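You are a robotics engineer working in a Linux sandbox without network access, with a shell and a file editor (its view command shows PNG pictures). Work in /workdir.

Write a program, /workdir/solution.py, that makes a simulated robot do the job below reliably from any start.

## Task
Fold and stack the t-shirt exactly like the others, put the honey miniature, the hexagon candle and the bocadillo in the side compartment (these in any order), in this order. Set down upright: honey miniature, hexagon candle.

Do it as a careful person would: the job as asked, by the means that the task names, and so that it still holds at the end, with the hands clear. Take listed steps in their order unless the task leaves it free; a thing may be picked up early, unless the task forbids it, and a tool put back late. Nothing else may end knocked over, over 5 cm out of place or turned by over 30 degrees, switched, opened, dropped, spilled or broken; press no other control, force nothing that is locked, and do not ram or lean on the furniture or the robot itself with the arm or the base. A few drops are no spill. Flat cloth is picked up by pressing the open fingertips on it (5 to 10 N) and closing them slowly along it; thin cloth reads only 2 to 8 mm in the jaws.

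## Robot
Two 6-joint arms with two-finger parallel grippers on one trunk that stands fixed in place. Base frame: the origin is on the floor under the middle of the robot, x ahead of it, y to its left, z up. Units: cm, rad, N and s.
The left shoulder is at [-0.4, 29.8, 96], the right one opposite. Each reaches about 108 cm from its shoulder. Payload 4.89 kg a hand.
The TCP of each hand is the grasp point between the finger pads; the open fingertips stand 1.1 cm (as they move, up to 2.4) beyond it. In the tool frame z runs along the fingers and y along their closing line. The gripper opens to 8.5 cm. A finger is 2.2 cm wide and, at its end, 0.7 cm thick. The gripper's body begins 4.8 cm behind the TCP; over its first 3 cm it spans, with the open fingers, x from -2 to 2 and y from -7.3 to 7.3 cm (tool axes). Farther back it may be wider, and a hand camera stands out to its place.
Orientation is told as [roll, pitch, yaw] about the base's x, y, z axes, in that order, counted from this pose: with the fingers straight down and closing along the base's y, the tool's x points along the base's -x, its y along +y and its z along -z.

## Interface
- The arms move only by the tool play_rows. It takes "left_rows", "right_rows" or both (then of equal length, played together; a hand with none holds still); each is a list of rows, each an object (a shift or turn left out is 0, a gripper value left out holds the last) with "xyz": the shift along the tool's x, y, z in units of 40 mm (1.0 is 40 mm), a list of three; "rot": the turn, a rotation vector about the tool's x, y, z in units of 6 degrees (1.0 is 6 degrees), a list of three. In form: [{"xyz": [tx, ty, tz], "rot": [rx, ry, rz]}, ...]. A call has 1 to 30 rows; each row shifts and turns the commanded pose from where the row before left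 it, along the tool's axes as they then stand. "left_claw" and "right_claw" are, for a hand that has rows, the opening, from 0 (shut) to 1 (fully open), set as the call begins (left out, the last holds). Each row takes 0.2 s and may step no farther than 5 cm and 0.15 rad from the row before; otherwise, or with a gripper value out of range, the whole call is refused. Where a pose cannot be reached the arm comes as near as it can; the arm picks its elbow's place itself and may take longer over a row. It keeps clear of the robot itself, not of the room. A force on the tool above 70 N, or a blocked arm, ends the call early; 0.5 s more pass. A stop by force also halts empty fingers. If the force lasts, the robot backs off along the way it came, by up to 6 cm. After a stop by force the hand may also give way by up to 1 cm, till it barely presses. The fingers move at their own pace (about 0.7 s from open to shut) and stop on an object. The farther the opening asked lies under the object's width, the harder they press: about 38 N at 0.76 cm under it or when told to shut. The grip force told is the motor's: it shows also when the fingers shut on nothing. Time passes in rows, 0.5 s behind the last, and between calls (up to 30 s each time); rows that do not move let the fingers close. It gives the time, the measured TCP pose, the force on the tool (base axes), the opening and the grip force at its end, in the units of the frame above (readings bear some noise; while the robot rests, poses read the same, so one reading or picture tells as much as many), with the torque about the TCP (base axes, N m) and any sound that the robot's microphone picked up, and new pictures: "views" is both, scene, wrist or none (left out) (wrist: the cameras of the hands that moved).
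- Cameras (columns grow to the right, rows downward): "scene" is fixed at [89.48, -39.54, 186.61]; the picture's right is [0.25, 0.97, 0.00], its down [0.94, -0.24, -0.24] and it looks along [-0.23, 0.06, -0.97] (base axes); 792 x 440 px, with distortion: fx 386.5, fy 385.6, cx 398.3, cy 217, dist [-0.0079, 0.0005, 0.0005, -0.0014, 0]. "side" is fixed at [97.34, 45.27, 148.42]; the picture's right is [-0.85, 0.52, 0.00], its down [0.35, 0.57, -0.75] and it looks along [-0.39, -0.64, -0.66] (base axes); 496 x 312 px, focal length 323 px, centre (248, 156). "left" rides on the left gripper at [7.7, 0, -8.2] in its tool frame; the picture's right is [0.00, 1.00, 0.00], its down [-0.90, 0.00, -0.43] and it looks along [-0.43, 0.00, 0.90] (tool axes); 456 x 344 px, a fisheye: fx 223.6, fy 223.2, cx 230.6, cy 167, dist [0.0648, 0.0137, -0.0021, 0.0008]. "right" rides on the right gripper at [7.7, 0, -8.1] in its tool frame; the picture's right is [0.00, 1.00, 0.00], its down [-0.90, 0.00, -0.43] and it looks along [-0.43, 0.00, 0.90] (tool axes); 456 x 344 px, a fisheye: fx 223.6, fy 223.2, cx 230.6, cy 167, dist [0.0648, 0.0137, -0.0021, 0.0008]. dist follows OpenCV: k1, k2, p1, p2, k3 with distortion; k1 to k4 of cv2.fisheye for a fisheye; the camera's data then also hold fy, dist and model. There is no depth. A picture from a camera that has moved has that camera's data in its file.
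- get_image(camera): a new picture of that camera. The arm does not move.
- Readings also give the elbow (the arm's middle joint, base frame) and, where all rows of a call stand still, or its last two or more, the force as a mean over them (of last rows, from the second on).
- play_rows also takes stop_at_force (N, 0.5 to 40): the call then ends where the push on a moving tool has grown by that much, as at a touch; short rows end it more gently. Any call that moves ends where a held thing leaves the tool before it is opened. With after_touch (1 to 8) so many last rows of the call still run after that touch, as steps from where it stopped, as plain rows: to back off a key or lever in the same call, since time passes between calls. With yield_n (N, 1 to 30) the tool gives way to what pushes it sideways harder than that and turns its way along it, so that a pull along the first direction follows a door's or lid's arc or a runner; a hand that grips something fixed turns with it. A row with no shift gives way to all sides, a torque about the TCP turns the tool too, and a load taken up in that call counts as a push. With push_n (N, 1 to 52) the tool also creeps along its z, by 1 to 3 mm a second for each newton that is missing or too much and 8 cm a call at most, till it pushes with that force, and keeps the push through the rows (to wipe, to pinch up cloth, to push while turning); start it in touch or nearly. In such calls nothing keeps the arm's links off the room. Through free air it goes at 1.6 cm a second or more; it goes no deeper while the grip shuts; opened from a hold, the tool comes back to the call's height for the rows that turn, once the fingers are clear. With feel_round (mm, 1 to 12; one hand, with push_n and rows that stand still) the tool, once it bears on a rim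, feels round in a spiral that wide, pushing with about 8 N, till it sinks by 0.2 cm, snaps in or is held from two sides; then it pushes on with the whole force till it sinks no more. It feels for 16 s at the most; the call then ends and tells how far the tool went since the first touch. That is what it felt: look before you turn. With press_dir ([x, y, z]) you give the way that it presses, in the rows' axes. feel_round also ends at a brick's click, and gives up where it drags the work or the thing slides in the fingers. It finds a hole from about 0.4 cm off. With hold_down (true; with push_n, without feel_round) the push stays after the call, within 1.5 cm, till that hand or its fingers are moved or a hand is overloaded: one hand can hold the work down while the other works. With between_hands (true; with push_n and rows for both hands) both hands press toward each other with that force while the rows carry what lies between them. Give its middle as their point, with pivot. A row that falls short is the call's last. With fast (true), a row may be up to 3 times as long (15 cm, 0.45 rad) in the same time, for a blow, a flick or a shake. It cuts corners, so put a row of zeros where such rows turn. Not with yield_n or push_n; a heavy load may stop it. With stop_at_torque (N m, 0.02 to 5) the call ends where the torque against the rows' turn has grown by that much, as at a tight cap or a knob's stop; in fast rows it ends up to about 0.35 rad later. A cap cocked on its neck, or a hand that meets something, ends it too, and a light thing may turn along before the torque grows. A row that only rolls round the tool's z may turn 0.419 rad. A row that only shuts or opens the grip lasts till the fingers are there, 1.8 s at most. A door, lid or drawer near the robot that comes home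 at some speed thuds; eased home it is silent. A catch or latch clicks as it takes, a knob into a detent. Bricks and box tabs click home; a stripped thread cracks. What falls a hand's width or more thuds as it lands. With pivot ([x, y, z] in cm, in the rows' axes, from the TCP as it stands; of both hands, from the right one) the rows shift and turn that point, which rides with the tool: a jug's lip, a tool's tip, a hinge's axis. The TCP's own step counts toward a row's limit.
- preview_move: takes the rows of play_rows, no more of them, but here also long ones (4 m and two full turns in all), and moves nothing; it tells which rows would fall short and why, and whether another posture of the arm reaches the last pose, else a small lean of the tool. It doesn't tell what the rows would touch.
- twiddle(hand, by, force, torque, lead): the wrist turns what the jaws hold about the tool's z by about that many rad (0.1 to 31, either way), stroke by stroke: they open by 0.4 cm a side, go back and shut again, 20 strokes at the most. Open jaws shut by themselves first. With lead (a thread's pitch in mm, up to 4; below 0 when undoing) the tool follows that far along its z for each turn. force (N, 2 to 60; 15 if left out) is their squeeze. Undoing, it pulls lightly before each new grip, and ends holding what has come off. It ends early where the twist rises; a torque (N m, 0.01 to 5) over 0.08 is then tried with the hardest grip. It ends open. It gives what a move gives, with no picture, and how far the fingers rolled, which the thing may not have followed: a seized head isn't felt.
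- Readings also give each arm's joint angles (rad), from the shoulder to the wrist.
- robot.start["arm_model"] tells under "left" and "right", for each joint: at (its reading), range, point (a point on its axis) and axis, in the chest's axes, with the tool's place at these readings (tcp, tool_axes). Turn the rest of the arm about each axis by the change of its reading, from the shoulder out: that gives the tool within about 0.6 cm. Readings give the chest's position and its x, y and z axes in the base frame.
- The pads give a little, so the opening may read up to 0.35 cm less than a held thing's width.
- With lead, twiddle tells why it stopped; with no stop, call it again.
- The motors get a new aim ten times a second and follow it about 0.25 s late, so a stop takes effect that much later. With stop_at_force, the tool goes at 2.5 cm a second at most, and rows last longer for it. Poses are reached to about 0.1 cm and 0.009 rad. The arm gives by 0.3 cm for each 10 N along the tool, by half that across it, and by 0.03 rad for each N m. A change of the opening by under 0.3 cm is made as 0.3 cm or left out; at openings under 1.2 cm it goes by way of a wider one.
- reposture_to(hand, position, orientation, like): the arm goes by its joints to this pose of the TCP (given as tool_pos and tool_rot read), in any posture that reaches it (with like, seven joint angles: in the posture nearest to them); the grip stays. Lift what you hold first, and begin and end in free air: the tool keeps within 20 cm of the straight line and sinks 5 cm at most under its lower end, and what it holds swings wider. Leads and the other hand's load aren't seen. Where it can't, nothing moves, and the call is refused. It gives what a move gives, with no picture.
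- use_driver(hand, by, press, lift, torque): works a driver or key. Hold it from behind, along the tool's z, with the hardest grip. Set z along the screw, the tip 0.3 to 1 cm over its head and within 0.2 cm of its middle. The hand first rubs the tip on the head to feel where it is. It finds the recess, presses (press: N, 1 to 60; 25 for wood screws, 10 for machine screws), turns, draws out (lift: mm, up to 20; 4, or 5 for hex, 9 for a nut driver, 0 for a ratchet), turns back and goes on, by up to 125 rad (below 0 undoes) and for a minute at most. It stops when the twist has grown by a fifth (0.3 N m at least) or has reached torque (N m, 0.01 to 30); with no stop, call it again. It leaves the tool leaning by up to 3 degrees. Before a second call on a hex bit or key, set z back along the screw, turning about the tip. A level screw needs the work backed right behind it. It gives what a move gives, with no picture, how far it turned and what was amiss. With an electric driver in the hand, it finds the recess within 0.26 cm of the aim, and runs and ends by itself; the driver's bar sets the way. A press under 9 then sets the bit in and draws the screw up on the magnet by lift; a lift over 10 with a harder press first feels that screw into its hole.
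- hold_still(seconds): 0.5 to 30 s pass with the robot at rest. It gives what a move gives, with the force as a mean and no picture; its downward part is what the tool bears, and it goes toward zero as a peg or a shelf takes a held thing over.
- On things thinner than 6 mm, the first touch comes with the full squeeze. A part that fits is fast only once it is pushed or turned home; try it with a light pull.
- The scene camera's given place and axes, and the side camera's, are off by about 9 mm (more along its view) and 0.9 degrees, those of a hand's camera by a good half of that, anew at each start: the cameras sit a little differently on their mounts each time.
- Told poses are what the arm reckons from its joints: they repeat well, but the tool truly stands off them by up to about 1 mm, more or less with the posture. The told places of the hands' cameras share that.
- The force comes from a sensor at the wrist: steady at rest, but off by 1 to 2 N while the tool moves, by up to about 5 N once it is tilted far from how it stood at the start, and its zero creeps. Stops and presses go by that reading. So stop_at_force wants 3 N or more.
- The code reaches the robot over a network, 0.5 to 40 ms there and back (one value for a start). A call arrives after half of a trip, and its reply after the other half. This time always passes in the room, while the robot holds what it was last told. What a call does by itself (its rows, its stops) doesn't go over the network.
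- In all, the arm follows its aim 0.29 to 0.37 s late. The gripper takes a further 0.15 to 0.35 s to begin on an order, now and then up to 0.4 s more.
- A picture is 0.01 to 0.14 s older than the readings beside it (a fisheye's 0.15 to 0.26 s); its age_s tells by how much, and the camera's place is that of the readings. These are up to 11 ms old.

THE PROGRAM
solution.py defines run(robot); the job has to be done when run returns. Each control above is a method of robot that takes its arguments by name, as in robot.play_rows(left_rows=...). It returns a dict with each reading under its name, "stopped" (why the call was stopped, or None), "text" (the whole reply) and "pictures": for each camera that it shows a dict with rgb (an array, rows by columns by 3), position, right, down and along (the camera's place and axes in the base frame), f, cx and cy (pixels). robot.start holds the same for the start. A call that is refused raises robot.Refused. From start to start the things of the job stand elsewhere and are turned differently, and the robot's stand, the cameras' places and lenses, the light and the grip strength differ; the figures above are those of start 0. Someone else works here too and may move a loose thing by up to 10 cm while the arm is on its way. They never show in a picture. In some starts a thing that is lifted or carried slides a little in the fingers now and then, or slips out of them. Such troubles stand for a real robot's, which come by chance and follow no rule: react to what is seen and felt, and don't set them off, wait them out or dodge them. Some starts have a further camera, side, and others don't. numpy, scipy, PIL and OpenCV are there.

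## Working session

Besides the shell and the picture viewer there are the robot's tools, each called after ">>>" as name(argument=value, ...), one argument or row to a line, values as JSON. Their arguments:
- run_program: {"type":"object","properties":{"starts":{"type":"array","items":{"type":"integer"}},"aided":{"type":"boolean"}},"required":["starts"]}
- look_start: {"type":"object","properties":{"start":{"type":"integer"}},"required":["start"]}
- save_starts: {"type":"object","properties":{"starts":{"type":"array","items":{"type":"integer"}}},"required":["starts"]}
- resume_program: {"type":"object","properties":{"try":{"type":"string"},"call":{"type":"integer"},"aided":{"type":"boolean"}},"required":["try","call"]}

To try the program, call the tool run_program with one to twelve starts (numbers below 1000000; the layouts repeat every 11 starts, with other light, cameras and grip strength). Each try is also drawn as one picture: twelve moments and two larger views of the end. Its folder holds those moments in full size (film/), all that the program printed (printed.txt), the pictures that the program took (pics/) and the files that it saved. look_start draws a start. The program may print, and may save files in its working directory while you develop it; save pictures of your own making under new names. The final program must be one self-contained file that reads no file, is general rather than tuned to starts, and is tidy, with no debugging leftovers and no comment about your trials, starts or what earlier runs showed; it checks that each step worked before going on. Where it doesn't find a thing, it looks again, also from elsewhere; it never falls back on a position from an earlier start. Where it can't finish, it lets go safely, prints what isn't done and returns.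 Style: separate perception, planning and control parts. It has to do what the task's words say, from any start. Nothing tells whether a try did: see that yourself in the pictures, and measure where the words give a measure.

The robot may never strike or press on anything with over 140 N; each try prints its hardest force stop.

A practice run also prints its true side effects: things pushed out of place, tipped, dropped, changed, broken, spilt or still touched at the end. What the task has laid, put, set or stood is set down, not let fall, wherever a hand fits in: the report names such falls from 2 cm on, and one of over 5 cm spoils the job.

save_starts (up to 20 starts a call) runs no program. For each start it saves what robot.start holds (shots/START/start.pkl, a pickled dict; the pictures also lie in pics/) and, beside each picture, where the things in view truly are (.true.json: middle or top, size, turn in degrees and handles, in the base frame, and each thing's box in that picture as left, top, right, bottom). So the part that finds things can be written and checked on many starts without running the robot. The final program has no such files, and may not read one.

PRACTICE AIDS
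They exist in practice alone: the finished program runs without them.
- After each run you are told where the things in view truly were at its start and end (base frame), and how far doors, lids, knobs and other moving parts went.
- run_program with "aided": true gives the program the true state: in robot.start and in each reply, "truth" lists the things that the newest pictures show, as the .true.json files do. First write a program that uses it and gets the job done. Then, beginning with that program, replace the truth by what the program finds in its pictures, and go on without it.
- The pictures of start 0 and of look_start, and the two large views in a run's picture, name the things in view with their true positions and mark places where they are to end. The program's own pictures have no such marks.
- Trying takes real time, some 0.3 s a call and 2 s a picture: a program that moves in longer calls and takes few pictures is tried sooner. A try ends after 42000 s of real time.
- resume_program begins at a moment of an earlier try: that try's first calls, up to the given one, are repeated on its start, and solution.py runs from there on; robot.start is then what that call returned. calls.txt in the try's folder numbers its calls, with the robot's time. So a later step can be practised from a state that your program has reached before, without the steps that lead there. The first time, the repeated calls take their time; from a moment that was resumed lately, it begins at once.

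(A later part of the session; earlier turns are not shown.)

View /workdir/v/b.png

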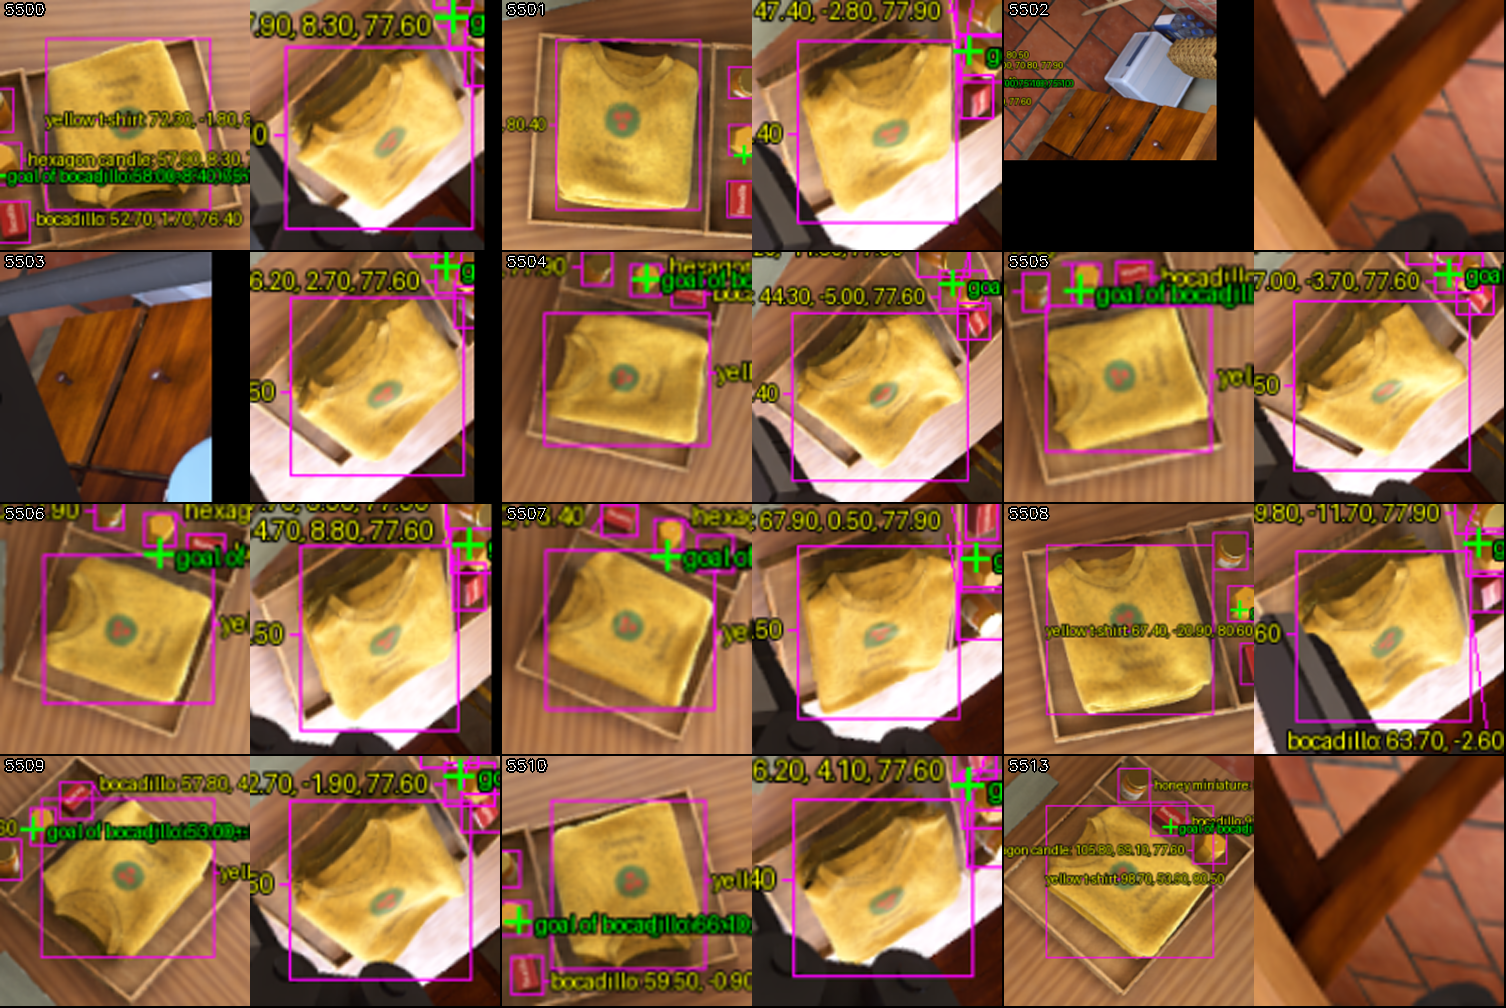

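```bash
cd /workdir; ls; ls dev; cmp solution.py dev/main.py && echo same; wc -l dev/src/*.py
```

```text
dev
pics
runs
shots
solution.py
start0
v
__pycache__
build.py
cal13.pkl
crop.py
ctl.py
data.py
dry.py
dryall.sh
e.py
e1.py
e2.py
e25.py
e25b.py
e25c.py
e25d.py
e26.py
e27.py
e28.py
e29.py
e3.py
ends.py
exp.py
exp10.py
exp11.py
exp12.py
exp5.py
exp8.py
exp9.py
fake.py
folds.py
fp14.pkl
geo.py
hang.py
hangs.pkl
harness.py
kin.py
lay.py
layouts.pkl
main.py
mont.py
mot.py
moved.py
off.py
raw.py
rep.py
rs.py
sheet.py
site2.py
site3.py
site_.py
solution_025.py
src
src_015
src_017
src_018
src_021
src_024
src_025
src_026
src_027
stub.py
sub.py
t1.py
t10.py
t11.py
t12.py
t13.py
t14.py
t15.py
t16.py
t17.py
t18.py
t19.py
t2.py
t20.py
t21.py
t22.py
t23.py
t24.py
t25.py
t26.py
t27.py
t28.py
t29.py
t3.py
t30.py
t31.py
t32.py
t33.py
t34.py
t35.py
t36.py
t37.py
t38.py
t39.py
t4.py
t40.py
t41.py
t42.py
t43.py
t44.py
t45.py
t46.py
t47.py
t48.py
t49.py
t5.py
t50.py
t51.py
t52.py
t53.py
t54.py
t55.py
t6.py
t60.py
t61.py
t62.py
t63.py
t64.py
t65.py
t66.py
t67.py
t68.py
t69.py
t7.py
t70.py
t71.py
t72.py
t73.py
t74.py
t75.py
t76.py
t77.py
t78.py
t79.py
t8.py
t80.py
t81.py
t82.py
t83.py
t84.py
t85.py
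t86.py
t87.py
t88.py
t89.py
t9.py
trk.py
tweak.py
variant.txt
world13.pkl
world17.pkl
same
   90 dev/src/10_head.py
  124 dev/src/20_geometry.py
   95 dev/src/30_camera.py
  149 dev/src/40_layout.py
  101 dev/src/50_shirt_eyes.py
   70 dev/src/55_gift_eyes.py
  322 dev/src/60_planning.py
  147 dev/src/70_control.py
  192 dev/src/80_scene.py
  311 dev/src/85_shirt.py
  176 dev/src/90_gifts.py
 1777 total
```

```bash
cd /workdir/dev; cat src/85_shirt.py
```

```text
class ShirtFolder:
    """From a heap to a folded shirt on the pile. After a setback it begins again from what it then holds or sees.

    The shirt lies down face up if the right hand has its right sleeve and the left hand its left hem corner.
    """

    ROUNDS = 10
    MIDDLE_X = -6.7         # pile frame: where the middle of the doubled shirt is laid,
    HEM_Y = 8.2             # and its hem
    SIDE_LINE = 10.0        # from the shirt's middle to the line along which it is lifted again
    LINE_Y = {"right": 4.0, "left": -8.3}

    def __init__(self, arms, scene, mover):
        self.arms, self.scene, self.mover = arms, scene, mover
        self.sites = LaySites(scene.table, scene.gift_places, LAY_DRIFT)
        self.next_grip = None       # where to take the shirt up again, if that is known
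        self.keeper = "right"       # the hand that keeps hold, should both hold it after a setback
        self.true_ends = set()      # the hands that hold an end of the diagonal
        self.short_spans = self.bad_lays = 0    # either may be chance; every second one is met with a fresh grip
        self.untouched = True
        self.on_pile = False

    def fold(self):
        """True once the shirt lies neatly on the pile."""
        scene = self.scene
        for _ in range(self.ROUNDS):
            try:
                place = working_place(scene.hamper, scene.table, scene.gift_places, self.sites)
                holder = self.take_up()
                if holder != self.mover.HAND:
                    self.mover.bring(place, 2.5)
                self.take_diagonal(holder)
                shirt = self.check_lay(self.lay_out())
                self.lay_double(*self.take_shoulders(shirt))
                self.fold_sides()
                self.check_fold()
                return True
            except Setback as setback:
                print("Setback with the shirt:", setback)
        return False

    def take_up(self):
        """Let the shirt hang from one hand, and tell which."""
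        arms = self.arms
        holders = [hand for hand in (self.keeper, OTHER[self.keeper]) if arms.holds_cloth(hand)] or [self._pinch_loose_shirt()]
        holder, free = holders[0], OTHER[holders[0]]
        self.next_grip, self.on_pile = None, False
        self.true_ends &= {holder}
        if free in holders and arms.span() > 36:
            self._change_hands(holder)
            return holder
        top = hang_pose(holder, 49.5 if self.untouched and self.true_ends else 45)
        self.untouched = False
        if arms.width(free) < 2:
            arms.let_go([free], 4, 8, 4)
        arms.travel({free: side_view(free, top, 0, 40) + UP * 6})
        start, reach = arms.aim[holder], radius(holder, arms.aim[holder])
        above = np.r_[start[:2] - max(0, reach - 88) * heading(radial(holder, start)), 133, start[3:]]
        lift = [start + UP * 12, above] if start[2] < 120 else []
        arms.carry(*({holder: p} for p in lift + [top - UP * 8, top]), pace=SWAYLESS)
        return holder

    def _grips(self):
        """Places at which to try and take up the loose shirt, the best first."""
        if self.next_grip is not None:
            yield self.next_grip
        for choose in [sleeve_grip] * 2 * self.untouched + [protruding_grip, middle_grip]:
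            yield choose(self.scene.find_shirt())

    def _pinch_loose_shirt(self):
        """Pinch the shirt wherever it lies, and tell with which hand."""
        arms = self.arms
        for grip in self._grips():
            hand, p = loose_pinch(grip, self.scene.hamper)
            if p is None:
                continue
            try:
                if not grip.on_sleeve:
                    arms.travel({hand: p + UP * 18})
                    arms.move(hand, p + UP * 10, jaws=4)
                    arms.touch_down(hand, 10, 4)
                    p = arms.aim[hand]
                arms.pinch({hand: p}, 4, 3, {hand: grip.inward * (0.7 if grip.on_sleeve else 1.5)})
            except Setback as setback:
                print("Setback with the shirt:", setback)
                continue
            self.true_ends = {hand} if grip.on_sleeve else set()
            return hand
        self.next_grip = None
        raise Setback("it could not be taken up")

    def take_diagonal(self, holder):
        """The lowest point of a shirt that hangs from a sleeve is the far hem corner, and the other way round."""
        length = self._catch_lowest(OTHER[holder])
        if holder not in self.true_ends or length < 43:
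            self._change_hands(OTHER[holder])
            self._catch_lowest(holder)
        self.true_ends = set(HANDS)

    def _catch_lowest(self, hand):
        """Take the lowest point of the hanging shirt; gives how far it hung down."""
        arms, holder = self.arms, OTHER[hand]
        bite, turns = 1.4, [0.55, 0.15, -0.25, -0.65]
        for _ in range(5):
            top, cameras = arms.aim[holder], []
            for turn in turns:
                arms.move(hand, side_view(hand, top, turn, 20), pace=BRISK, jaws=OPEN, rest=2)
                cameras.append(self.scene.camera(hand))
            turns.reverse()
            cloth = hanging_cloth(cameras, top)
            if cloth is None:       # held by its middle it hangs short, above the view
                arms.carry({holder: hang_pose(holder, 33)}, pace=LOWERING)
                continue
            tip = lowest_point(cloth, top)
            if not -7 < tip[2] - CATCH_Z < 4.5:
                arms.carry({holder: hang_pose(holder, top[2] - tip[2])}, pace=LOWERING)
                continue
            p = catch_pose(hand, cloth, tip, bite)
            back = -shift(heading(p[3]))
            arms.move(hand, p + 9 * back - 4.5 * UP, p - 4 * UP, p, pace=Pace(5, 0.3, 2))
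            arms.set_jaws([hand], 0)
            if arms.width(hand) >= FIRM_CLOTH:
                self.keeper = hand
                return top[2] - tip[2]
            arms.set_jaws([hand], OPEN)
            arms.move(hand, p - 4 * UP, p + 14 * back - 4 * UP)
            bite += 0.5
        self.put_down()
        raise Setback("the lowest corner was not caught")

    def _change_hands(self, keeper):
        """Of two hands that hold the shirt, one rises with it while the other sinks and lets go."""
        arms, top, across = self.arms, hang_pose(keeper, 45), np.array([0.0, 1.0])
        span, steep = min(arms.span(), 45), SIDE[keeper] * 0.9
        slope = np.arcsin((arms.aim["left"][2] - arms.aim["right"][2]) / arms.span())
        middle = top[:3] - SIDE[keeper] * span / 2 * np.r_[across * np.cos(steep), np.sin(steep)]
        ways = swing(arms.aim, middle, across, span, np.linspace(slope, steep, 5)[1:], [1.2] * 4)
        ways[-1][keeper] = top
        arms.carry(*ways, pace=SWAYLESS)
        arms.let_go([OTHER[keeper]], OPEN, 15, 0)
        arms.move(OTHER[keeper], side_view(OTHER[keeper], top, 0.55, 28), rest=6)

    def lay_out(self):
        """Stretch the diagonal and drag the shirt flat, collar first; gives the frame of the site."""
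        arms, scene = self.arms, self.scene
        site, _ = self.sites.beside(scene.hamper)
        ends = {hand: site(DIAGONAL[hand]) for hand in HANDS}
        track = Frame((ends["left"] + ends["right"]) / 2, site.angle - HANG_SKEW)
        high = np.sign(arms.aim["left"][2] - arms.aim["right"][2])
        arms.carry(*swing(arms.aim, np.r_[track((0, LAY_RUN)), 111], track.x, 45, (0.87 * high, 0.35 * high, 0.087),
                          (1.04, 0.97, 0.9)), pace=SWAYLESS)
        arms.stretch(9, 1.5, 1.3)
        if arms.span() < 47:
            self.short_spans += 1
            if self.short_spans % 2 == 0:
                self.put_down()
            raise Setback("the hands do not hold the ends of its diagonal")
        half = arms.span() / 2 - 0.4

        def way(run, height, lean):
            poses = {}
            for hand in HANDS:
                lowest = 6.5 if outside(scene.hamper(HAMPER_BOX), ends[hand]) < 7 else 3
                place = track((SIDE[hand] * half, run + track.local(ends[hand])[1] * (height < 8)))
                poses[hand] = cloth_hold(hand, np.r_[place, TABLE_Z + max(height + SIDE[hand] * 2.15, lowest)], lean)
            return poses

        arms.carry(way(LAY_RUN, 27, 0.75), way(LAY_RUN - 7, 19, 0.7), way(4, 8.1, 0.6), way(0, 3, 0.55), pace=LOWERING)
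        arms.let_go(["right"], 4, 5, 6)
        return site

    def check_lay(self, site):
        """The shirt's frame, if it lies face up with its shoulders fit for a pinch. If only they are amiss, the hem stays held."""
        arms, scene, cameras = self.arms, self.scene, []
        for back, side in ((16, 0), (12, -8)):
            cameras.append(scene.look("right", site((0, 36)), 112, 0, back, side))
            scene.follow_hamper(cameras[-1])
            shirt, misfit, face_up = fit_collar(cameras[-1], site.moved(*LAY_DRIFT), scene.pile)
            flat = misfit < GOOD_COLLAR
            if flat and face_up:
                break
        self.bad_lays = 0 if flat else self.bad_lays + 1
        if not flat and (face_up or self.bad_lays % 2):
            raise Setback("its shoulders do not lie flat")
        if face_up and shoulder_pinches(shirt, scene.hamper) is None:
            self.sites = LaySites(scene.table, scene.gift_places, site.move_to(shirt))
            raise Setback("its shoulders cannot be pinched where they lie")
        self.true_ends = set()
        arms.let_go(["left"], 4, 5, 6)
        if not flat:
            footprint = cloth_footprint(cameras, site((0, 30)), scene.pile)
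            self.next_grip = footprint and flap_grip(footprint, heading(site.angle - HANG_SKEW), scene.hamper)
            raise Setback("it lies the wrong way round")
        x = -SHOULDER_X if face_up else SHOULDER_X
        self.next_grip = Grip(shirt((x, top_edge(x) - 1.5)), -shirt.y)
        if not face_up:
            raise Setback("it lies face down")
        return shirt

    def take_shoulders(self, shirt):
        """Pinch both shoulders and lift; gives where each hand holds the shirt, and its yaw against the shirt's."""
        arms, pinches = self.arms, shoulder_pinches(shirt, self.scene.hamper)
        arms.pinch({hand: p for hand, (_, p) in pinches.items()}, SHOULDER_JAWS, 4,
                   dict.fromkeys(HANDS, -0.3 * shirt.y), dict.fromkeys(HANDS, 0.19))
        self.next_grip, self.keeper = None, "right"
        arms.carry(*({hand: arms.aim[hand] + shift(-10 * shirt.y, z) for hand in HANDS} for z in (24, 42)), pace=SWAYLESS)
        return ({hand: np.array([SIDE[hand] * x, top_edge(x) - 0.55 * SHOULDER_BITE]) for hand, (x, _) in pinches.items()},
                {hand: wrap(p[3] - azimuth(-SIDE[hand] * shirt.x)) for hand, (_, p) in pinches.items()})

    def lay_double(self, holds, twists):
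        """Lay the lower half on the pile, hem first, and bring the shoulders back over it, so the chest is on top."""
        arms, pile, top = self.arms, self.scene.pile, self.scene.pile_z
        middle, length = (holds["left"] + holds["right"]) / 2
        half = holds["left"][0] - middle + 0.5

        def way(y, z, lean=0.0):
            poses = {}
            for hand in HANDS:
                longer, inward = holds[hand][1] - length, -SIDE[hand] * pile.x
                place = pile((self.MIDDLE_X + middle + SIDE[hand] * half, y + longer * (z < 6)))
                poses[hand] = np.r_[place, top + z + longer * (z >= 6),
                                    natural_yaw(hand, place, azimuth(inward) + 0.7 * twists[hand]),
                                    inward * (0.25 + max(0, z - 15) / 100) - pile.y * lean]
            return poses

        arms.carry(way(self.HEM_Y - 2.5, length + 8), way(self.HEM_Y + 5, length + 4.5), pace=SWAYLESS)
        arms.stretch(2, 1.0, 0.9)
        half = arms.span() / 2 - 0.2
        crease = (self.HEM_Y - 30.3) / 2
        upright, end = length - (self.HEM_Y - crease) - 0.8, 11.3 - (NECK_Y - length)
        arms.carry(way(self.HEM_Y + 5, length + 0.5), way(self.HEM_Y - 17, length - 9.2), way(crease - 1.2, upright), pace=LOWERING)
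        arms.go(way(crease + 0.5 * upright, 0.68 * upright, 0.45), way(end - 2, 4, 0.9), way(end, 1.6, 0.9), pace=LAYING)
        arms.let_go(HANDS, 2.5, 3.4, 10)
        self.next_grip = Grip(pile((self.MIDDLE_X - SHOULDER_X, 3)), -pile.y)

    def fold_sides(self):
        """Lift the doubled shirt along one side line, then lay it from the far sleeve on, so both sides fold under."""
        arms, scene, width = self.arms, self.scene, 5.5
        for back, side in ((16, 0), (6, 8)):
            camera = scene.look("right", scene.pile((self.MIDDLE_X, 0)), 112, 0, back, side)
            scene.follow_hamper(camera)
            logo = logo_point(camera, scene.pile((self.MIDDLE_X, 0)), scene.pile_z + 0.6)
            if logo is not None:
                break
        else:
            raise Setback("the chest print does not show on the doubled shirt")
        pile, top = scene.pile, scene.pile_z
        middle = pile.local(logo) - LOGO_AT
        if abs(middle[0] - self.MIDDLE_X) > 2.5 or abs(middle[1] - 0.3) > 1.5:
            raise Setback("its halves do not lie on one another")
        pinches = {hand: pinch_pose(hand, pile(middle + (self.SIDE_LINE, self.LINE_Y[hand])), top + 0.2,
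                                    pile.angle + np.pi * (hand == "right"), width, 0.4, 0.3) for hand in HANDS}
        if any(p is None for p in pinches.values()):
            raise Setback("the side line is out of reach")
        arms.pinch(pinches, width, 7, {hand: 0.7 * SIDE[hand] * pile.y for hand in HANDS}, {"right": 0.38, "left": 0.26}, 0.5)
        self.next_grip, self.keeper = None, "left"
        ys = {hand: pile.local(arms.aim[hand])[1] - middle[1] + 0.7 for hand in HANDS}

        def way(x, z, lean=0.0):
            askew = min(z / 20, 1) * 0.8        # the sleeve's weight swings the hanging cloth toward the hem
            return {hand: np.r_[pile((x, ys[hand] + askew)), top + z, p[3], p[4:] * (1 - lean / 2) - pile.x * lean]
                    for hand, p in pinches.items()}

        hanging, across = 35.65 - width / 2, 21.25 - width / 2
        arms.carry(way(middle[0] + self.SIDE_LINE - 3, 12), way(6, hanging + 1.5), way(9, hanging + 1.5), pace=Pace(4.5, 0.14, 4))
        slack = arms.span()
        arms.stretch(2.4, 0.8, 1.0)
        ys = {hand: y - SIDE[hand] * (arms.span() - slack - 0.3) / 2 for hand, y in ys.items()}
        end = self.SIDE_LINE - 0.97 * width / 2 - 0.3
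        arms.carry(way(9, hanging - 1), way(-PILE_HALF[0] - 3, across, 0.2), pace=LOWERING)
        arms.go(way(0.48 * across - PILE_HALF[0], 0.7 * across, 0.6), way(end - 2, 4.6, 1.0), way(end, 2.0, 1.0), pace=LAYING)
        arms.let_go(HANDS, 2.2, 4.5, 10)
        self.next_grip, self.on_pile = Grip(pile((-5, 11.2)), -pile.y), True
        self._pat()

    def _pat(self):
        """Press the creases down at the four corners."""
        pile = self.scene.pile
        for x in (7.3, -7.0):
            pats = {hand: pinch_pose(hand, pile((x, y)), self.scene.pile_z + 0.7, pile.angle + np.pi * (hand == "right"), 0, 0.4, 0.3)
                    for hand, y in (("right", 6.0), ("left", -8.5))}
            pats = {hand: p for hand, p in pats.items() if p is not None}
            if pats:
                above = {hand: p + UP * 7 for hand, p in pats.items()}
                self.arms.go(above, pace=BRISK, jaws=3)
                self.arms.attempt(pats, pace=LOWERING)
                self.arms.go(above)

    def check_fold(self):
        scene = self.scene
        for side in (0, 6):
            cameras = [scene.look("right", scene.pile.origin, 104, turn, 11, side) for turn in (0, -2.75)]
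            if (judge_fold(cameras, scene.pile, scene.pile_z) < NEAT).all():
                return
        raise Setback("the fold is not neat")

    def put_down(self):
        """Lower whatever cloth the hands still hold onto the free part of the table."""
        arms = self.arms
        holders = [hand for hand in HANDS if arms.holds_cloth(hand)]
        if holders:
            holder, site = holders[-1], self.sites.beside(self.scene.hamper)[0]
            if len(holders) > 1:
                arms.let_go(holders[:1], 4, 8, 4)
                self.scene.park(holders[0])
            place = site((-4 * SIDE[OTHER[holder]], 30))
            arms.attempt({holder: arms.aim[holder] + UP * max(0, 130 - arms.aim[holder][2])},
                         *({holder: pose(place, z, radial(holder, place), 0.6)} for z in (130, TABLE_Z + 6)), pace=SWAYLESS)
            arms.let_go([holder], 4, 0, 15)
```

```bash
cd /workdir/dev; cat src/10_head.py src/70_control.py src/80_scene.py
```

```text
"""Fold a t-shirt onto its pile in a gift hamper, then put three gifts into the hamper's side compartment.

The shirt is hung from a sleeve, stretched along its diagonal and dragged out flat, which lays the
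shoulders bare. Held by the shoulders it is laid double on the pile, then lifted along one side line
and laid down again so that both sides fold under. The gifts follow one by one.

Parts: geometry, perception, planning, control, and the job itself. Units: cm, rad, N.
A pose is [x, y, z, yaw, lean_x, lean_y] of the shut fingertips; the lean is the way they point.
"""
from collections import namedtuple
from itertools import product

import cv2
import numpy as np
from scipy import ndimage
from scipy.optimize import least_squares
from scipy.spatial.transform import Rotation

HANDS = ("left", "right")
OTHER = {"left": "right", "right": "left"}
SIDE = {"left": 1, "right": -1}
ARM_BASE = {"left": np.array([6.0, 42.0, 96.0]), "right": np.array([6.0, -42.0, 96.0])}
FINGERS_DOWN = np.diag([-1.0, 1.0, -1.0])
TIP = 2.45                                  # shut fingertips beyond the TCP
OPEN = 8.5
CAMERA_MOUNT = np.array([7.7, 0.0, -8.15])  # in the tool frame
UP = np.array([0.0, 0.0, 1.0, 0.0, 0.0, 0.0])

TABLE_Z = 74.5
RIM_Z = TABLE_Z + 3.6
HAMPER_FLOOR_Z = TABLE_Z + 0.6
BOARD_Z = TABLE_Z + 0.8
HAMPER_SIZE = (36.0, 28.0)
DIVIDER_X = 7.9                             # from the hamper's middle toward the side compartment
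COMPARTMENT_X = 12.7
PILE_HALF = (9.45, 11.3)
LOGO_DEPTH = 0.5                            # a folded shirt's top sags this far below its edges
LOGO_AT = np.array([-0.2, -0.85])           # the chest print, from the middle of a folded shirt
NECK_Y = 44.0                               # shirt frame: the hem lies at y = 0
CHEST_Y = 32.0
CLEAR_RIM = 0.04                            # contrast of a hamper's rim that is really there
GOOD_COLLAR = 0.45                          # mean misfit of a shoulder line that lies flat
NEAT = (2.0, 2.2, 2.4, 1.5)                 # what a folded shirt may be off by: edges, size, logo, parts sticking out
SHOULDER_X = 14.5
SHOULDER_JAWS = 3.4
SHOULDER_BITE = 2.2                         # how far in from the shoulder line the inner finger comes down
DIAGONAL = {"right": np.array([-22.6, 34.1]), "left": np.array([15.4, 3.1])}    # a sleeve's tip and the far hem corner
HANG_SKEW = 0.588                           # how far askew the shirt hangs from its diagonal
CATCH_Z = 105.5                             # where the hanging shirt's lowest point is seen and caught best
LAY_RUN = 29.0                              # how far the hands travel as they lay it out
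LAY_DRIFT = (0.5, -3.2, 0.0)                # the shift and turn by which they drag it along
FIRM_CLOTH = 0.13                           # jaw openings: a firm pinch of cloth, and more than cloth can be
THICKEST_CLOTH = 1.6


def regular_polygon(radius, corners):
    angles = np.arange(corners) * 2 * np.pi / corners
    return radius * np.c_[np.cos(angles), np.sin(angles)]


# A gift's outline is that of its top; the jaws close along its y, where it is `width` wide.
# Its sign tells yellow (+1) from red (-1); its favour makes up for edges that show poorly in a picture.
GiftKind = namedtuple("GiftKind", "name sign outline symmetry width height favour")
GIFT_KINDS = (
    GiftKind("honey miniature", 1, regular_polygon(1.95, 36), 0.0, 4.2, 5.7, 0.0),
    GiftKind("hexagon candle", 1, regular_polygon(2.08, 6), np.pi / 3, 3.6, 5.0, 0.08),
    GiftKind("bocadillo", -1, np.array([(-2.5, -1.7), (2.5, -1.7), (2.5, 1.7), (-2.5, 1.7)]), np.pi, 3.4, 2.6, 0.12),
)
FALLEN = GiftKind("fallen gift", 1, np.array([(-2.6, -2.1), (2.6, -2.1), (2.6, 2.1), (-2.6, 2.1)]), np.pi, 3.6, 2.5, 0.17)
Gift = namedtuple("Gift", "kind place angle score")
Spot = namedtuple("Spot", "sign place")
Footprint = namedtuple("Footprint", "middle outline")
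Grip = namedtuple("Grip", "place inward on_sleeve hand", defaults=(False, "right"))     # how to take up the loose shirt

# Longest shift and turn in a row, and over how many rows corners are rounded off.
Pace = namedtuple("Pace", "step turn smooth")
BRISK = Pace(11, 0.35, 2)
PLAIN = Pace(4.8, 0.14, 1)
SWAYLESS = Pace(7, 0.25, 5.5)
LOWERING = Pace(3.3, 0.14, 1.7)
LAYING = Pace(2.6, 0.2, 1.5)
CARRYING = Pace(4, 0.3, 2)
SLIDING = Pace(1.6, 0.04, 4)
FEELING = Pace(0.3, 0.14, 1)


class Setback(Exception):
    """A step did not work out; the job may take another run at it."""


# ======================================================================================
# Control
# ======================================================================================

class Arms:
    """Moves of the two hands, and what they feel. A way is a dict of poses by hand."""

    def __init__(self, robot):
        self.robot = robot
        self.reading = robot.start
        self.aim = {hand: np.zeros(6) for hand in HANDS}
        self._take_stock(HANDS)

    def _take_stock(self, hands):
        for hand in hands:
            self.aim[hand] = pose_of(np.array(self.reading[hand + "_tool_pos"]), self.reading[hand + "_tool_rot"],
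                                     self.aim[hand][3])

    def width(self, hand):
        return self.reading[hand + "_width"]

    def force(self, hand):
        return np.array(self.reading[hand + "_force"])

    def holds_cloth(self, hand):
        return 0.04 < self.width(hand) < THICKEST_CLOTH

    def span(self):
        return float(np.linalg.norm(self.aim["left"][:3] - self.aim["right"][:3]))

    def _play(self, rows, jaws, **options):
        """One call of rows; False if it ended early."""
        for hand in rows:
            options[hand + "_rows"] = rows[hand]
            if jaws is not None:
                options[hand + "_claw"] = float(np.clip(jaws / OPEN, 0, 1))
        try:
            self.reading = self.robot.play_rows(**options)
            complete = not (self.reading["stopped"] or any(words in self.reading["text"] for words in ("short by", "would meet")))
        except self.robot.Refused:
            self.reading, complete = self.robot.hold_still(seconds=0.5), False
        if not complete:
            self._take_stock(rows)
        return complete

    def attempt(self, *ways, pace=PLAIN, jaws=None, rest=0, **options):
        """Go through the ways, then keep still for `rest` rows; False if the move ended early."""
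        paths = {hand: np.pad(path, ((0, rest), (0, 0)), "edge") for hand, path in trajectory(self.aim, ways, pace).items()}
        if pace.step > 5 or pace.turn > 0.15:
            options["fast"] = True
        for first in range(0, len(next(iter(paths.values()))), 30):
            rows = {hand: rows_along(self.aim[hand], path[first:first + 30]) for hand, path in paths.items()}
            self.aim.update({hand: path[first:first + 30][-1] for hand, path in paths.items()})
            if not self._play(rows, jaws, **options):
                return False
        return True

    def go(self, *ways, **options):
        """Go through the ways; it is a setback if the hands end far from the last of them."""
        if not self.attempt(*ways, **options):
            if any(np.linalg.norm(self.aim[hand][:3] - p[:3]) > 3 for hand, p in ways[-1].items()):
                raise Setback(self.reading["stopped"] or "an arm fell short of its aim")

    def move(self, hand, *poses, **options):
        self.go(*({hand: p} for p in poses), **options)

    def travel(self, way, rest=0):
        """Bring empty hands to a way, first up and clear of what stands on the table."""
        risen = {hand: self.aim[hand] + UP * max(0, min(p[2], TABLE_Z + 17) - self.aim[hand][2]) for hand, p in way.items()}
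        self.attempt(risen, way, pace=BRISK, jaws=OPEN, rest=rest)

    def set_jaws(self, hands, width):
        for _ in range(2):
            if self._play({hand: [{}] for hand in hands}, width):
                break

    def let_go(self, hands, width, back, up):
        """Open just enough, draw the fingers out along themselves, and rise."""
        self.set_jaws(hands, width)
        drawn = {hand: self.aim[hand] - np.r_[tool_axes(self.aim[hand])[:, 2] * back, 0, 0, 0] for hand in hands}
        self.attempt(drawn, {hand: p + UP * up for hand, p in drawn.items()}, pace=Pace(6, 0.14, 1))

    def touch_down(self, hand, depth, force=3):
        """Sink until something bears the hand; False if nothing does."""
        return not self.attempt({hand: self.aim[hand] - UP * depth}, pace=FEELING, stop_at_force=force)

    def _press(self, way, force):
        free = {hand: self.force(hand)[2] for hand in way}
        self.go(way)
        for _ in range(5):
            lacking = {hand: force - (self.force(hand)[2] - free[hand]) for hand in way}
            if max(lacking.values()) < 1:
                break
            self.go({hand: self.aim[hand] - UP * np.clip((lacking[hand] + 2) * 0.05, 0, 0.3) for hand in way})

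    def pinch(self, way, width, force, farther, wanted=None, ease=0.0):
        """Press open fingertips on cloth and shut them, one hand after the other so that neither drags what lies beneath.

        The fingers grow longer as they shut; on a loose pile the hand eases up by as much.
        A hand that gets less than wanted spreads the cloth out again and tries farther in.
        """
        hands, wanted = list(way), wanted or dict.fromkeys(way, FIRM_CLOTH)
        self.go(*({hand: p + UP * z for hand, p in way.items()} for z in (12, 2)), pace=BRISK, jaws=width)
        for tries_left in (2, 1, 0):
            self._press(way, force)
            for hand in way:
                if ease:
                    self.set_jaws([hand], width / 2)
                    self.go({hand: self.aim[hand] + UP * ease}, jaws=0, rest=4)
                else:
                    self.set_jaws([hand], 0)
            way = {hand: p + shift(farther[hand]) for hand, p in way.items() if self.width(hand) < wanted[hand]}
            if not way or not tries_left:
                break
            self.set_jaws(way, 1.5)
            if ease:
                self.go({hand: self.aim[hand] - UP * ease for hand in way}, jaws=width, rest=4)
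            self.go({hand: self.aim[hand] + UP * 2.5 for hand in way})
            self.go({hand: p + UP * 2 for hand, p in way.items()}, jaws=width, rest=3)
        if not all(self.holds_cloth(hand) for hand in hands):
            self.let_go(hands, 2.5, 0, 10)
            raise Setback("a pinch did not get the cloth alone")

    def carry(self, *ways, **options):
        """Go through the ways with cloth in every hand that moves."""
        self.go(*ways, **options)
        if not all(self.holds_cloth(hand) for hand in ways[-1]):
            raise Setback("the cloth slipped out")

    def stretch(self, most, step, tension):
        """Draw the hands apart until the cloth between them is taut."""
        apart = np.r_[unit(self.aim["left"][:3] - self.aim["right"][:3]), 0, 0, 0]
        slack = self.force("right") - self.force("left")
        for _ in range(round(most / step)):
            self.carry({hand: self.aim[hand] + apart * SIDE[hand] * step / 2 for hand in HANDS})
            if (self.force("right") - self.force("left") - slack) @ apart[:3] / 2 > tension:
                break

    def grasp(self, hand, width):
        """Close on a rigid thing of about this width, firmly but not hard; False if there is none."""
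        for squeeze in (0.45, 0.8, 1.15):
            self.set_jaws([hand], width - squeeze)
            if self.reading[hand + "_grip_force"] > 12:
                return True
        return False


# ======================================================================================
# The job
# ======================================================================================

class Scene:
    """What the robot knows of the table, and the looks by which it learns it."""

    OVERLOOKS = ((44, 42, 0.2), (55, 20, -0.3), (35, 70, -0.4))
    # height, turn, back, side and lean of the views that calibrate a hand's camera
    CALIBRATION = ((95, -0.6, 30, 0, 0.7), (98, -2.7, 8, 0, 0), (112, -1.5, 14, 10, 0), (92, 0, 6, 10, 0),
                   (100, 1.5, 10, -8, 0), (112, 2.7, 14, 0, 0), (95, 0.6, 30, 0, 0.7), (112, 0, 16, 0, 0))

    def __init__(self, robot, arms):
        self.robot, self.arms = robot, arms
        self.errors = {}
        self.table = self.hamper = self.hamper_home = self.pile_z = self.pile_in_hamper = None
        self.gifts = []
        self.board = []             # places on the board that the gifts stand on

    @property
    def pile(self):
        return self.hamper.moved(*self.pile_in_hamper)

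    @property
    def gift_places(self):
        return [spot.place for spot in self.gifts]

    def camera(self, name):
        return Camera(self.robot.get_image(camera=name)["pictures"][name], self.errors.get(name))

    def look(self, hand, xy, z, turn=0.0, back=0.0, side=0.0, lean=0.0):
        """A picture of a place from above. The other hand, if it is empty and near, makes room."""
        way, other = {hand: camera_pose(hand, xy, z, turn, back, side, lean)}, OTHER[hand]
        if distance(self.arms.aim[other], xy) < 44 and not self.arms.holds_cloth(other):
            aside = xy[:2] + 45 * unit(ARM_BASE[other][:2] + (30, SIDE[other] * 20) - xy[:2])
            way[other] = pose(aside, 106, radial(other, xy), 0.3)
        self.arms.travel(way, rest=3)
        return self.camera(hand)

    def park(self, *hands):
        self.arms.travel({hand: pose((35, SIDE[hand] * 62), 112, 0) for hand in hands})

    def overlooks(self):
        """Pictures of the whole table from one vantage after another."""
        cameras = []
        for x, y, inward in self.OVERLOOKS:
            self.arms.travel({hand: pose((x, SIDE[hand] * y), 128, -SIDE[hand] * inward) for hand in HANDS}, rest=3)
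            cameras += [self.camera(name) for name in self.robot.start["pictures"]]
            yield cameras

    def survey(self):
        """Find the pile, the hamper, the table and the gifts, and calibrate the hands' cameras on the way."""
        for cameras in self.overlooks():
            rough = spot_pile(cameras)
            close = rough is not None and self._measure_pile(rough)
            self.table = find_table(cameras + close, rough) if close else None
            if self.table is not None:
                self.hamper_home = self.hamper
                self.gifts = spot_gifts(close, self.table, self.pile)
                self.find_gifts(self.nearest_hand(self.gift_places or [rough]), len(GIFT_KINDS))
                self.board = self.gift_places
                return True
        raise Setback("no pile of folded shirts in sight")

    def _measure_pile(self, rough):
        """Look at the pile's logo from all round with either hand; gives the pictures, or none if it is no pile."""
        logo, spread, cameras = np.r_[rough, TABLE_Z + 4.2], (5, 5, 0.25), []
        for hand in sorted(HANDS, key=lambda hand: radius(hand, rough)):
            self.park(OTHER[hand])
            pictures = [self.look(hand, logo, *view).picture for view in self.CALIBRATION]
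            fit = calibrate(pictures, logo, spread)
            if fit is not None:
                (self.errors[hand], logo), spread = fit, 0.1
                cameras = [Camera(picture, fit[0]) for picture in pictures] + cameras
        if not cameras:
            return []
        pile, misfit = fit_pile(cameras[-1], logo)
        self.hamper, _ = fit_hamper(cameras[-1], [pile.moved(4.7), pile.moved(-4.7, 0, np.pi)])
        self.pile_in_hamper = self.hamper.move_to(pile)
        self.pile_z = logo[2] + LOGO_DEPTH
        return cameras if misfit < 1 else []

    @staticmethod
    def nearest_hand(places):
        return min(HANDS, key=lambda hand: radius(hand, places).max())

    def follow_hamper(self, camera):
        """Take the hamper's place from a picture that plainly shows it elsewhere."""
        _, believed = fit_hamper(camera, [self.hamper], 0.5, 0.02)
        hamper, contrast = fit_hamper(camera, [self.hamper], 11, 0.4)
        if contrast > max(CLEAR_RIM, 1.25 * believed):
            self.hamper = hamper

    def follow_pile(self, camera):
        """Take the pile's place in the hamper from a picture that plainly shows its top; it creeps as the hamper slides."""
        logo = logo_point(camera, self.pile(LOGO_AT), self.pile_z - LOGO_DEPTH)
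        if logo is not None:
            pile, misfit = fit_pile(camera, logo)
            if misfit < 0.7 and abs(wrap(pile.angle - self.pile.angle)) < 0.3:
                self.pile_in_hamper = self.hamper.move_to(pile)

    def find_hamper(self, hand, *guesses):
        """Look for the hamper at one likely place after another, and last where it was; gives the picture that shows it."""
        for guess, (back, side) in product(guesses + (self.hamper,), ((16, 0), (6, 8))):
            camera = self.look(hand, guess.origin, 112, 0, back, side)
            hamper, contrast = fit_hamper(camera, [guess], 11, 0.5)
            if contrast > CLEAR_RIM:
                self.hamper = hamper
                return camera
        raise Setback("the hamper is not in sight")

    def ground(self, place):
        """The height on which a gift at this place stands."""
        if outside(self.hamper(HAMPER_BOX), place) < 0:
            return HAMPER_FLOOR_Z
        return BOARD_Z if any(distance(place, spot) < 2.5 for spot in self.board) else TABLE_Z

    def find_gifts(self, hand, count, packed=()):
        """Look for so many loose gifts: where they were last seen, then all round the hamper."""
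        areas = [np.mean(self.gift_places, 0)] if self.gifts else []
        areas += list(self.hamper([(0, 26), (24, 14), (-24, 14), (26, -14), (-26, -14), (0, -26)]))
        cameras = []
        for area in areas:
            if outside(self.table, area) < 5 and radius(hand, area) < 105:
                cameras += [self.look(hand, area, 106, 0, back, side) for back, side in ((11, 0), (3, -8), (3, 8))]
                self.gifts = [spot for spot in spot_gifts(cameras, self.table, self.pile)
                              if all(distance(spot.place, place) > 3 for place in packed)]
                if len(self.gifts) >= count:
                    break

    def find_shirt(self):
        """The footprint of the loose shirt, seen from the near side and from above its far end."""
        for cameras in self.overlooks():
            rough = spot_loose_cloth(cameras, self.table, self.pile)
            if rough is not None:
                hand = "right" if radius("right", rough) < 110 else self.nearest_hand([rough])
                views = [self.look(hand, rough, 108, 0, 16), self.look(hand, rough, 100, -2.75, 9.5)]
                footprint = cloth_footprint(views, rough, self.pile)
                if footprint is not None:
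                    return footprint
        raise Setback("no loose shirt in sight")


class HamperMover:
    """Slides the hamper by its end wall to where both hands can work in it, and back home."""

    HAND = "left"
    WALL = (HAMPER_SIZE[0] / 2 - 0.4, 3.5)      # between two of the gifts' places

    def __init__(self, arms, scene):
        self.arms, self.scene = arms, scene

    def is_at(self, goal, tolerance):
        hamper = self.scene.hamper
        return distance(hamper.origin, goal.origin) < tolerance and abs(wrap(hamper.angle - goal.angle)) < tolerance / 20

    def bring(self, goal, tolerance):
        scene = self.scene
        for _ in range(4):
            if self.is_at(goal, tolerance):
                return
            passed = self._slide(hamper_route(scene.hamper, goal, scene.board + scene.gift_places))
            scene.follow_pile(scene.find_hamper(self.HAND, *passed[::-5]))
        if not self.is_at(goal, tolerance):
            raise Setback("the hamper would not slide")

    def bring_home(self):
        self.bring(self.scene.hamper_home, 3.5)
        return True

    def _slide(self, route):
        """Gives the route if the wall was taken hold of, else nothing."""
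        hand, arms = self.HAND, self.arms
        yaw = natural_yaw(hand, route[0](self.WALL), route[0].angle, np.pi)
        for lean in np.arange(0, 0.61, 0.05):
            poses = [pose(frame(self.WALL), RIM_Z - 1.8, yaw + frame.angle - route[0].angle, lean) for frame in route]
            if all(arm_state(hand, p)[0] > 1.5 for p in poses):
                break
        if not arms.holds_cloth(OTHER[hand]):
            self.scene.park(OTHER[hand])
        arms.travel({hand: poses[0] + UP * 14})
        arms.move(hand, poses[0] + UP * 9, jaws=2.8, rest=3)
        arms.move(hand, poses[0] + UP * 3)
        if not arms.touch_down(hand, 3, 6):
            arms.set_jaws([hand], 0)
        held = 0.3 < arms.width(hand) < 2
        if held:
            arms.attempt(*({hand: p} for p in poses[1:]), pace=SLIDING)
        arms.let_go([hand], 2.4, 0, 12)
        return route if held else []
```

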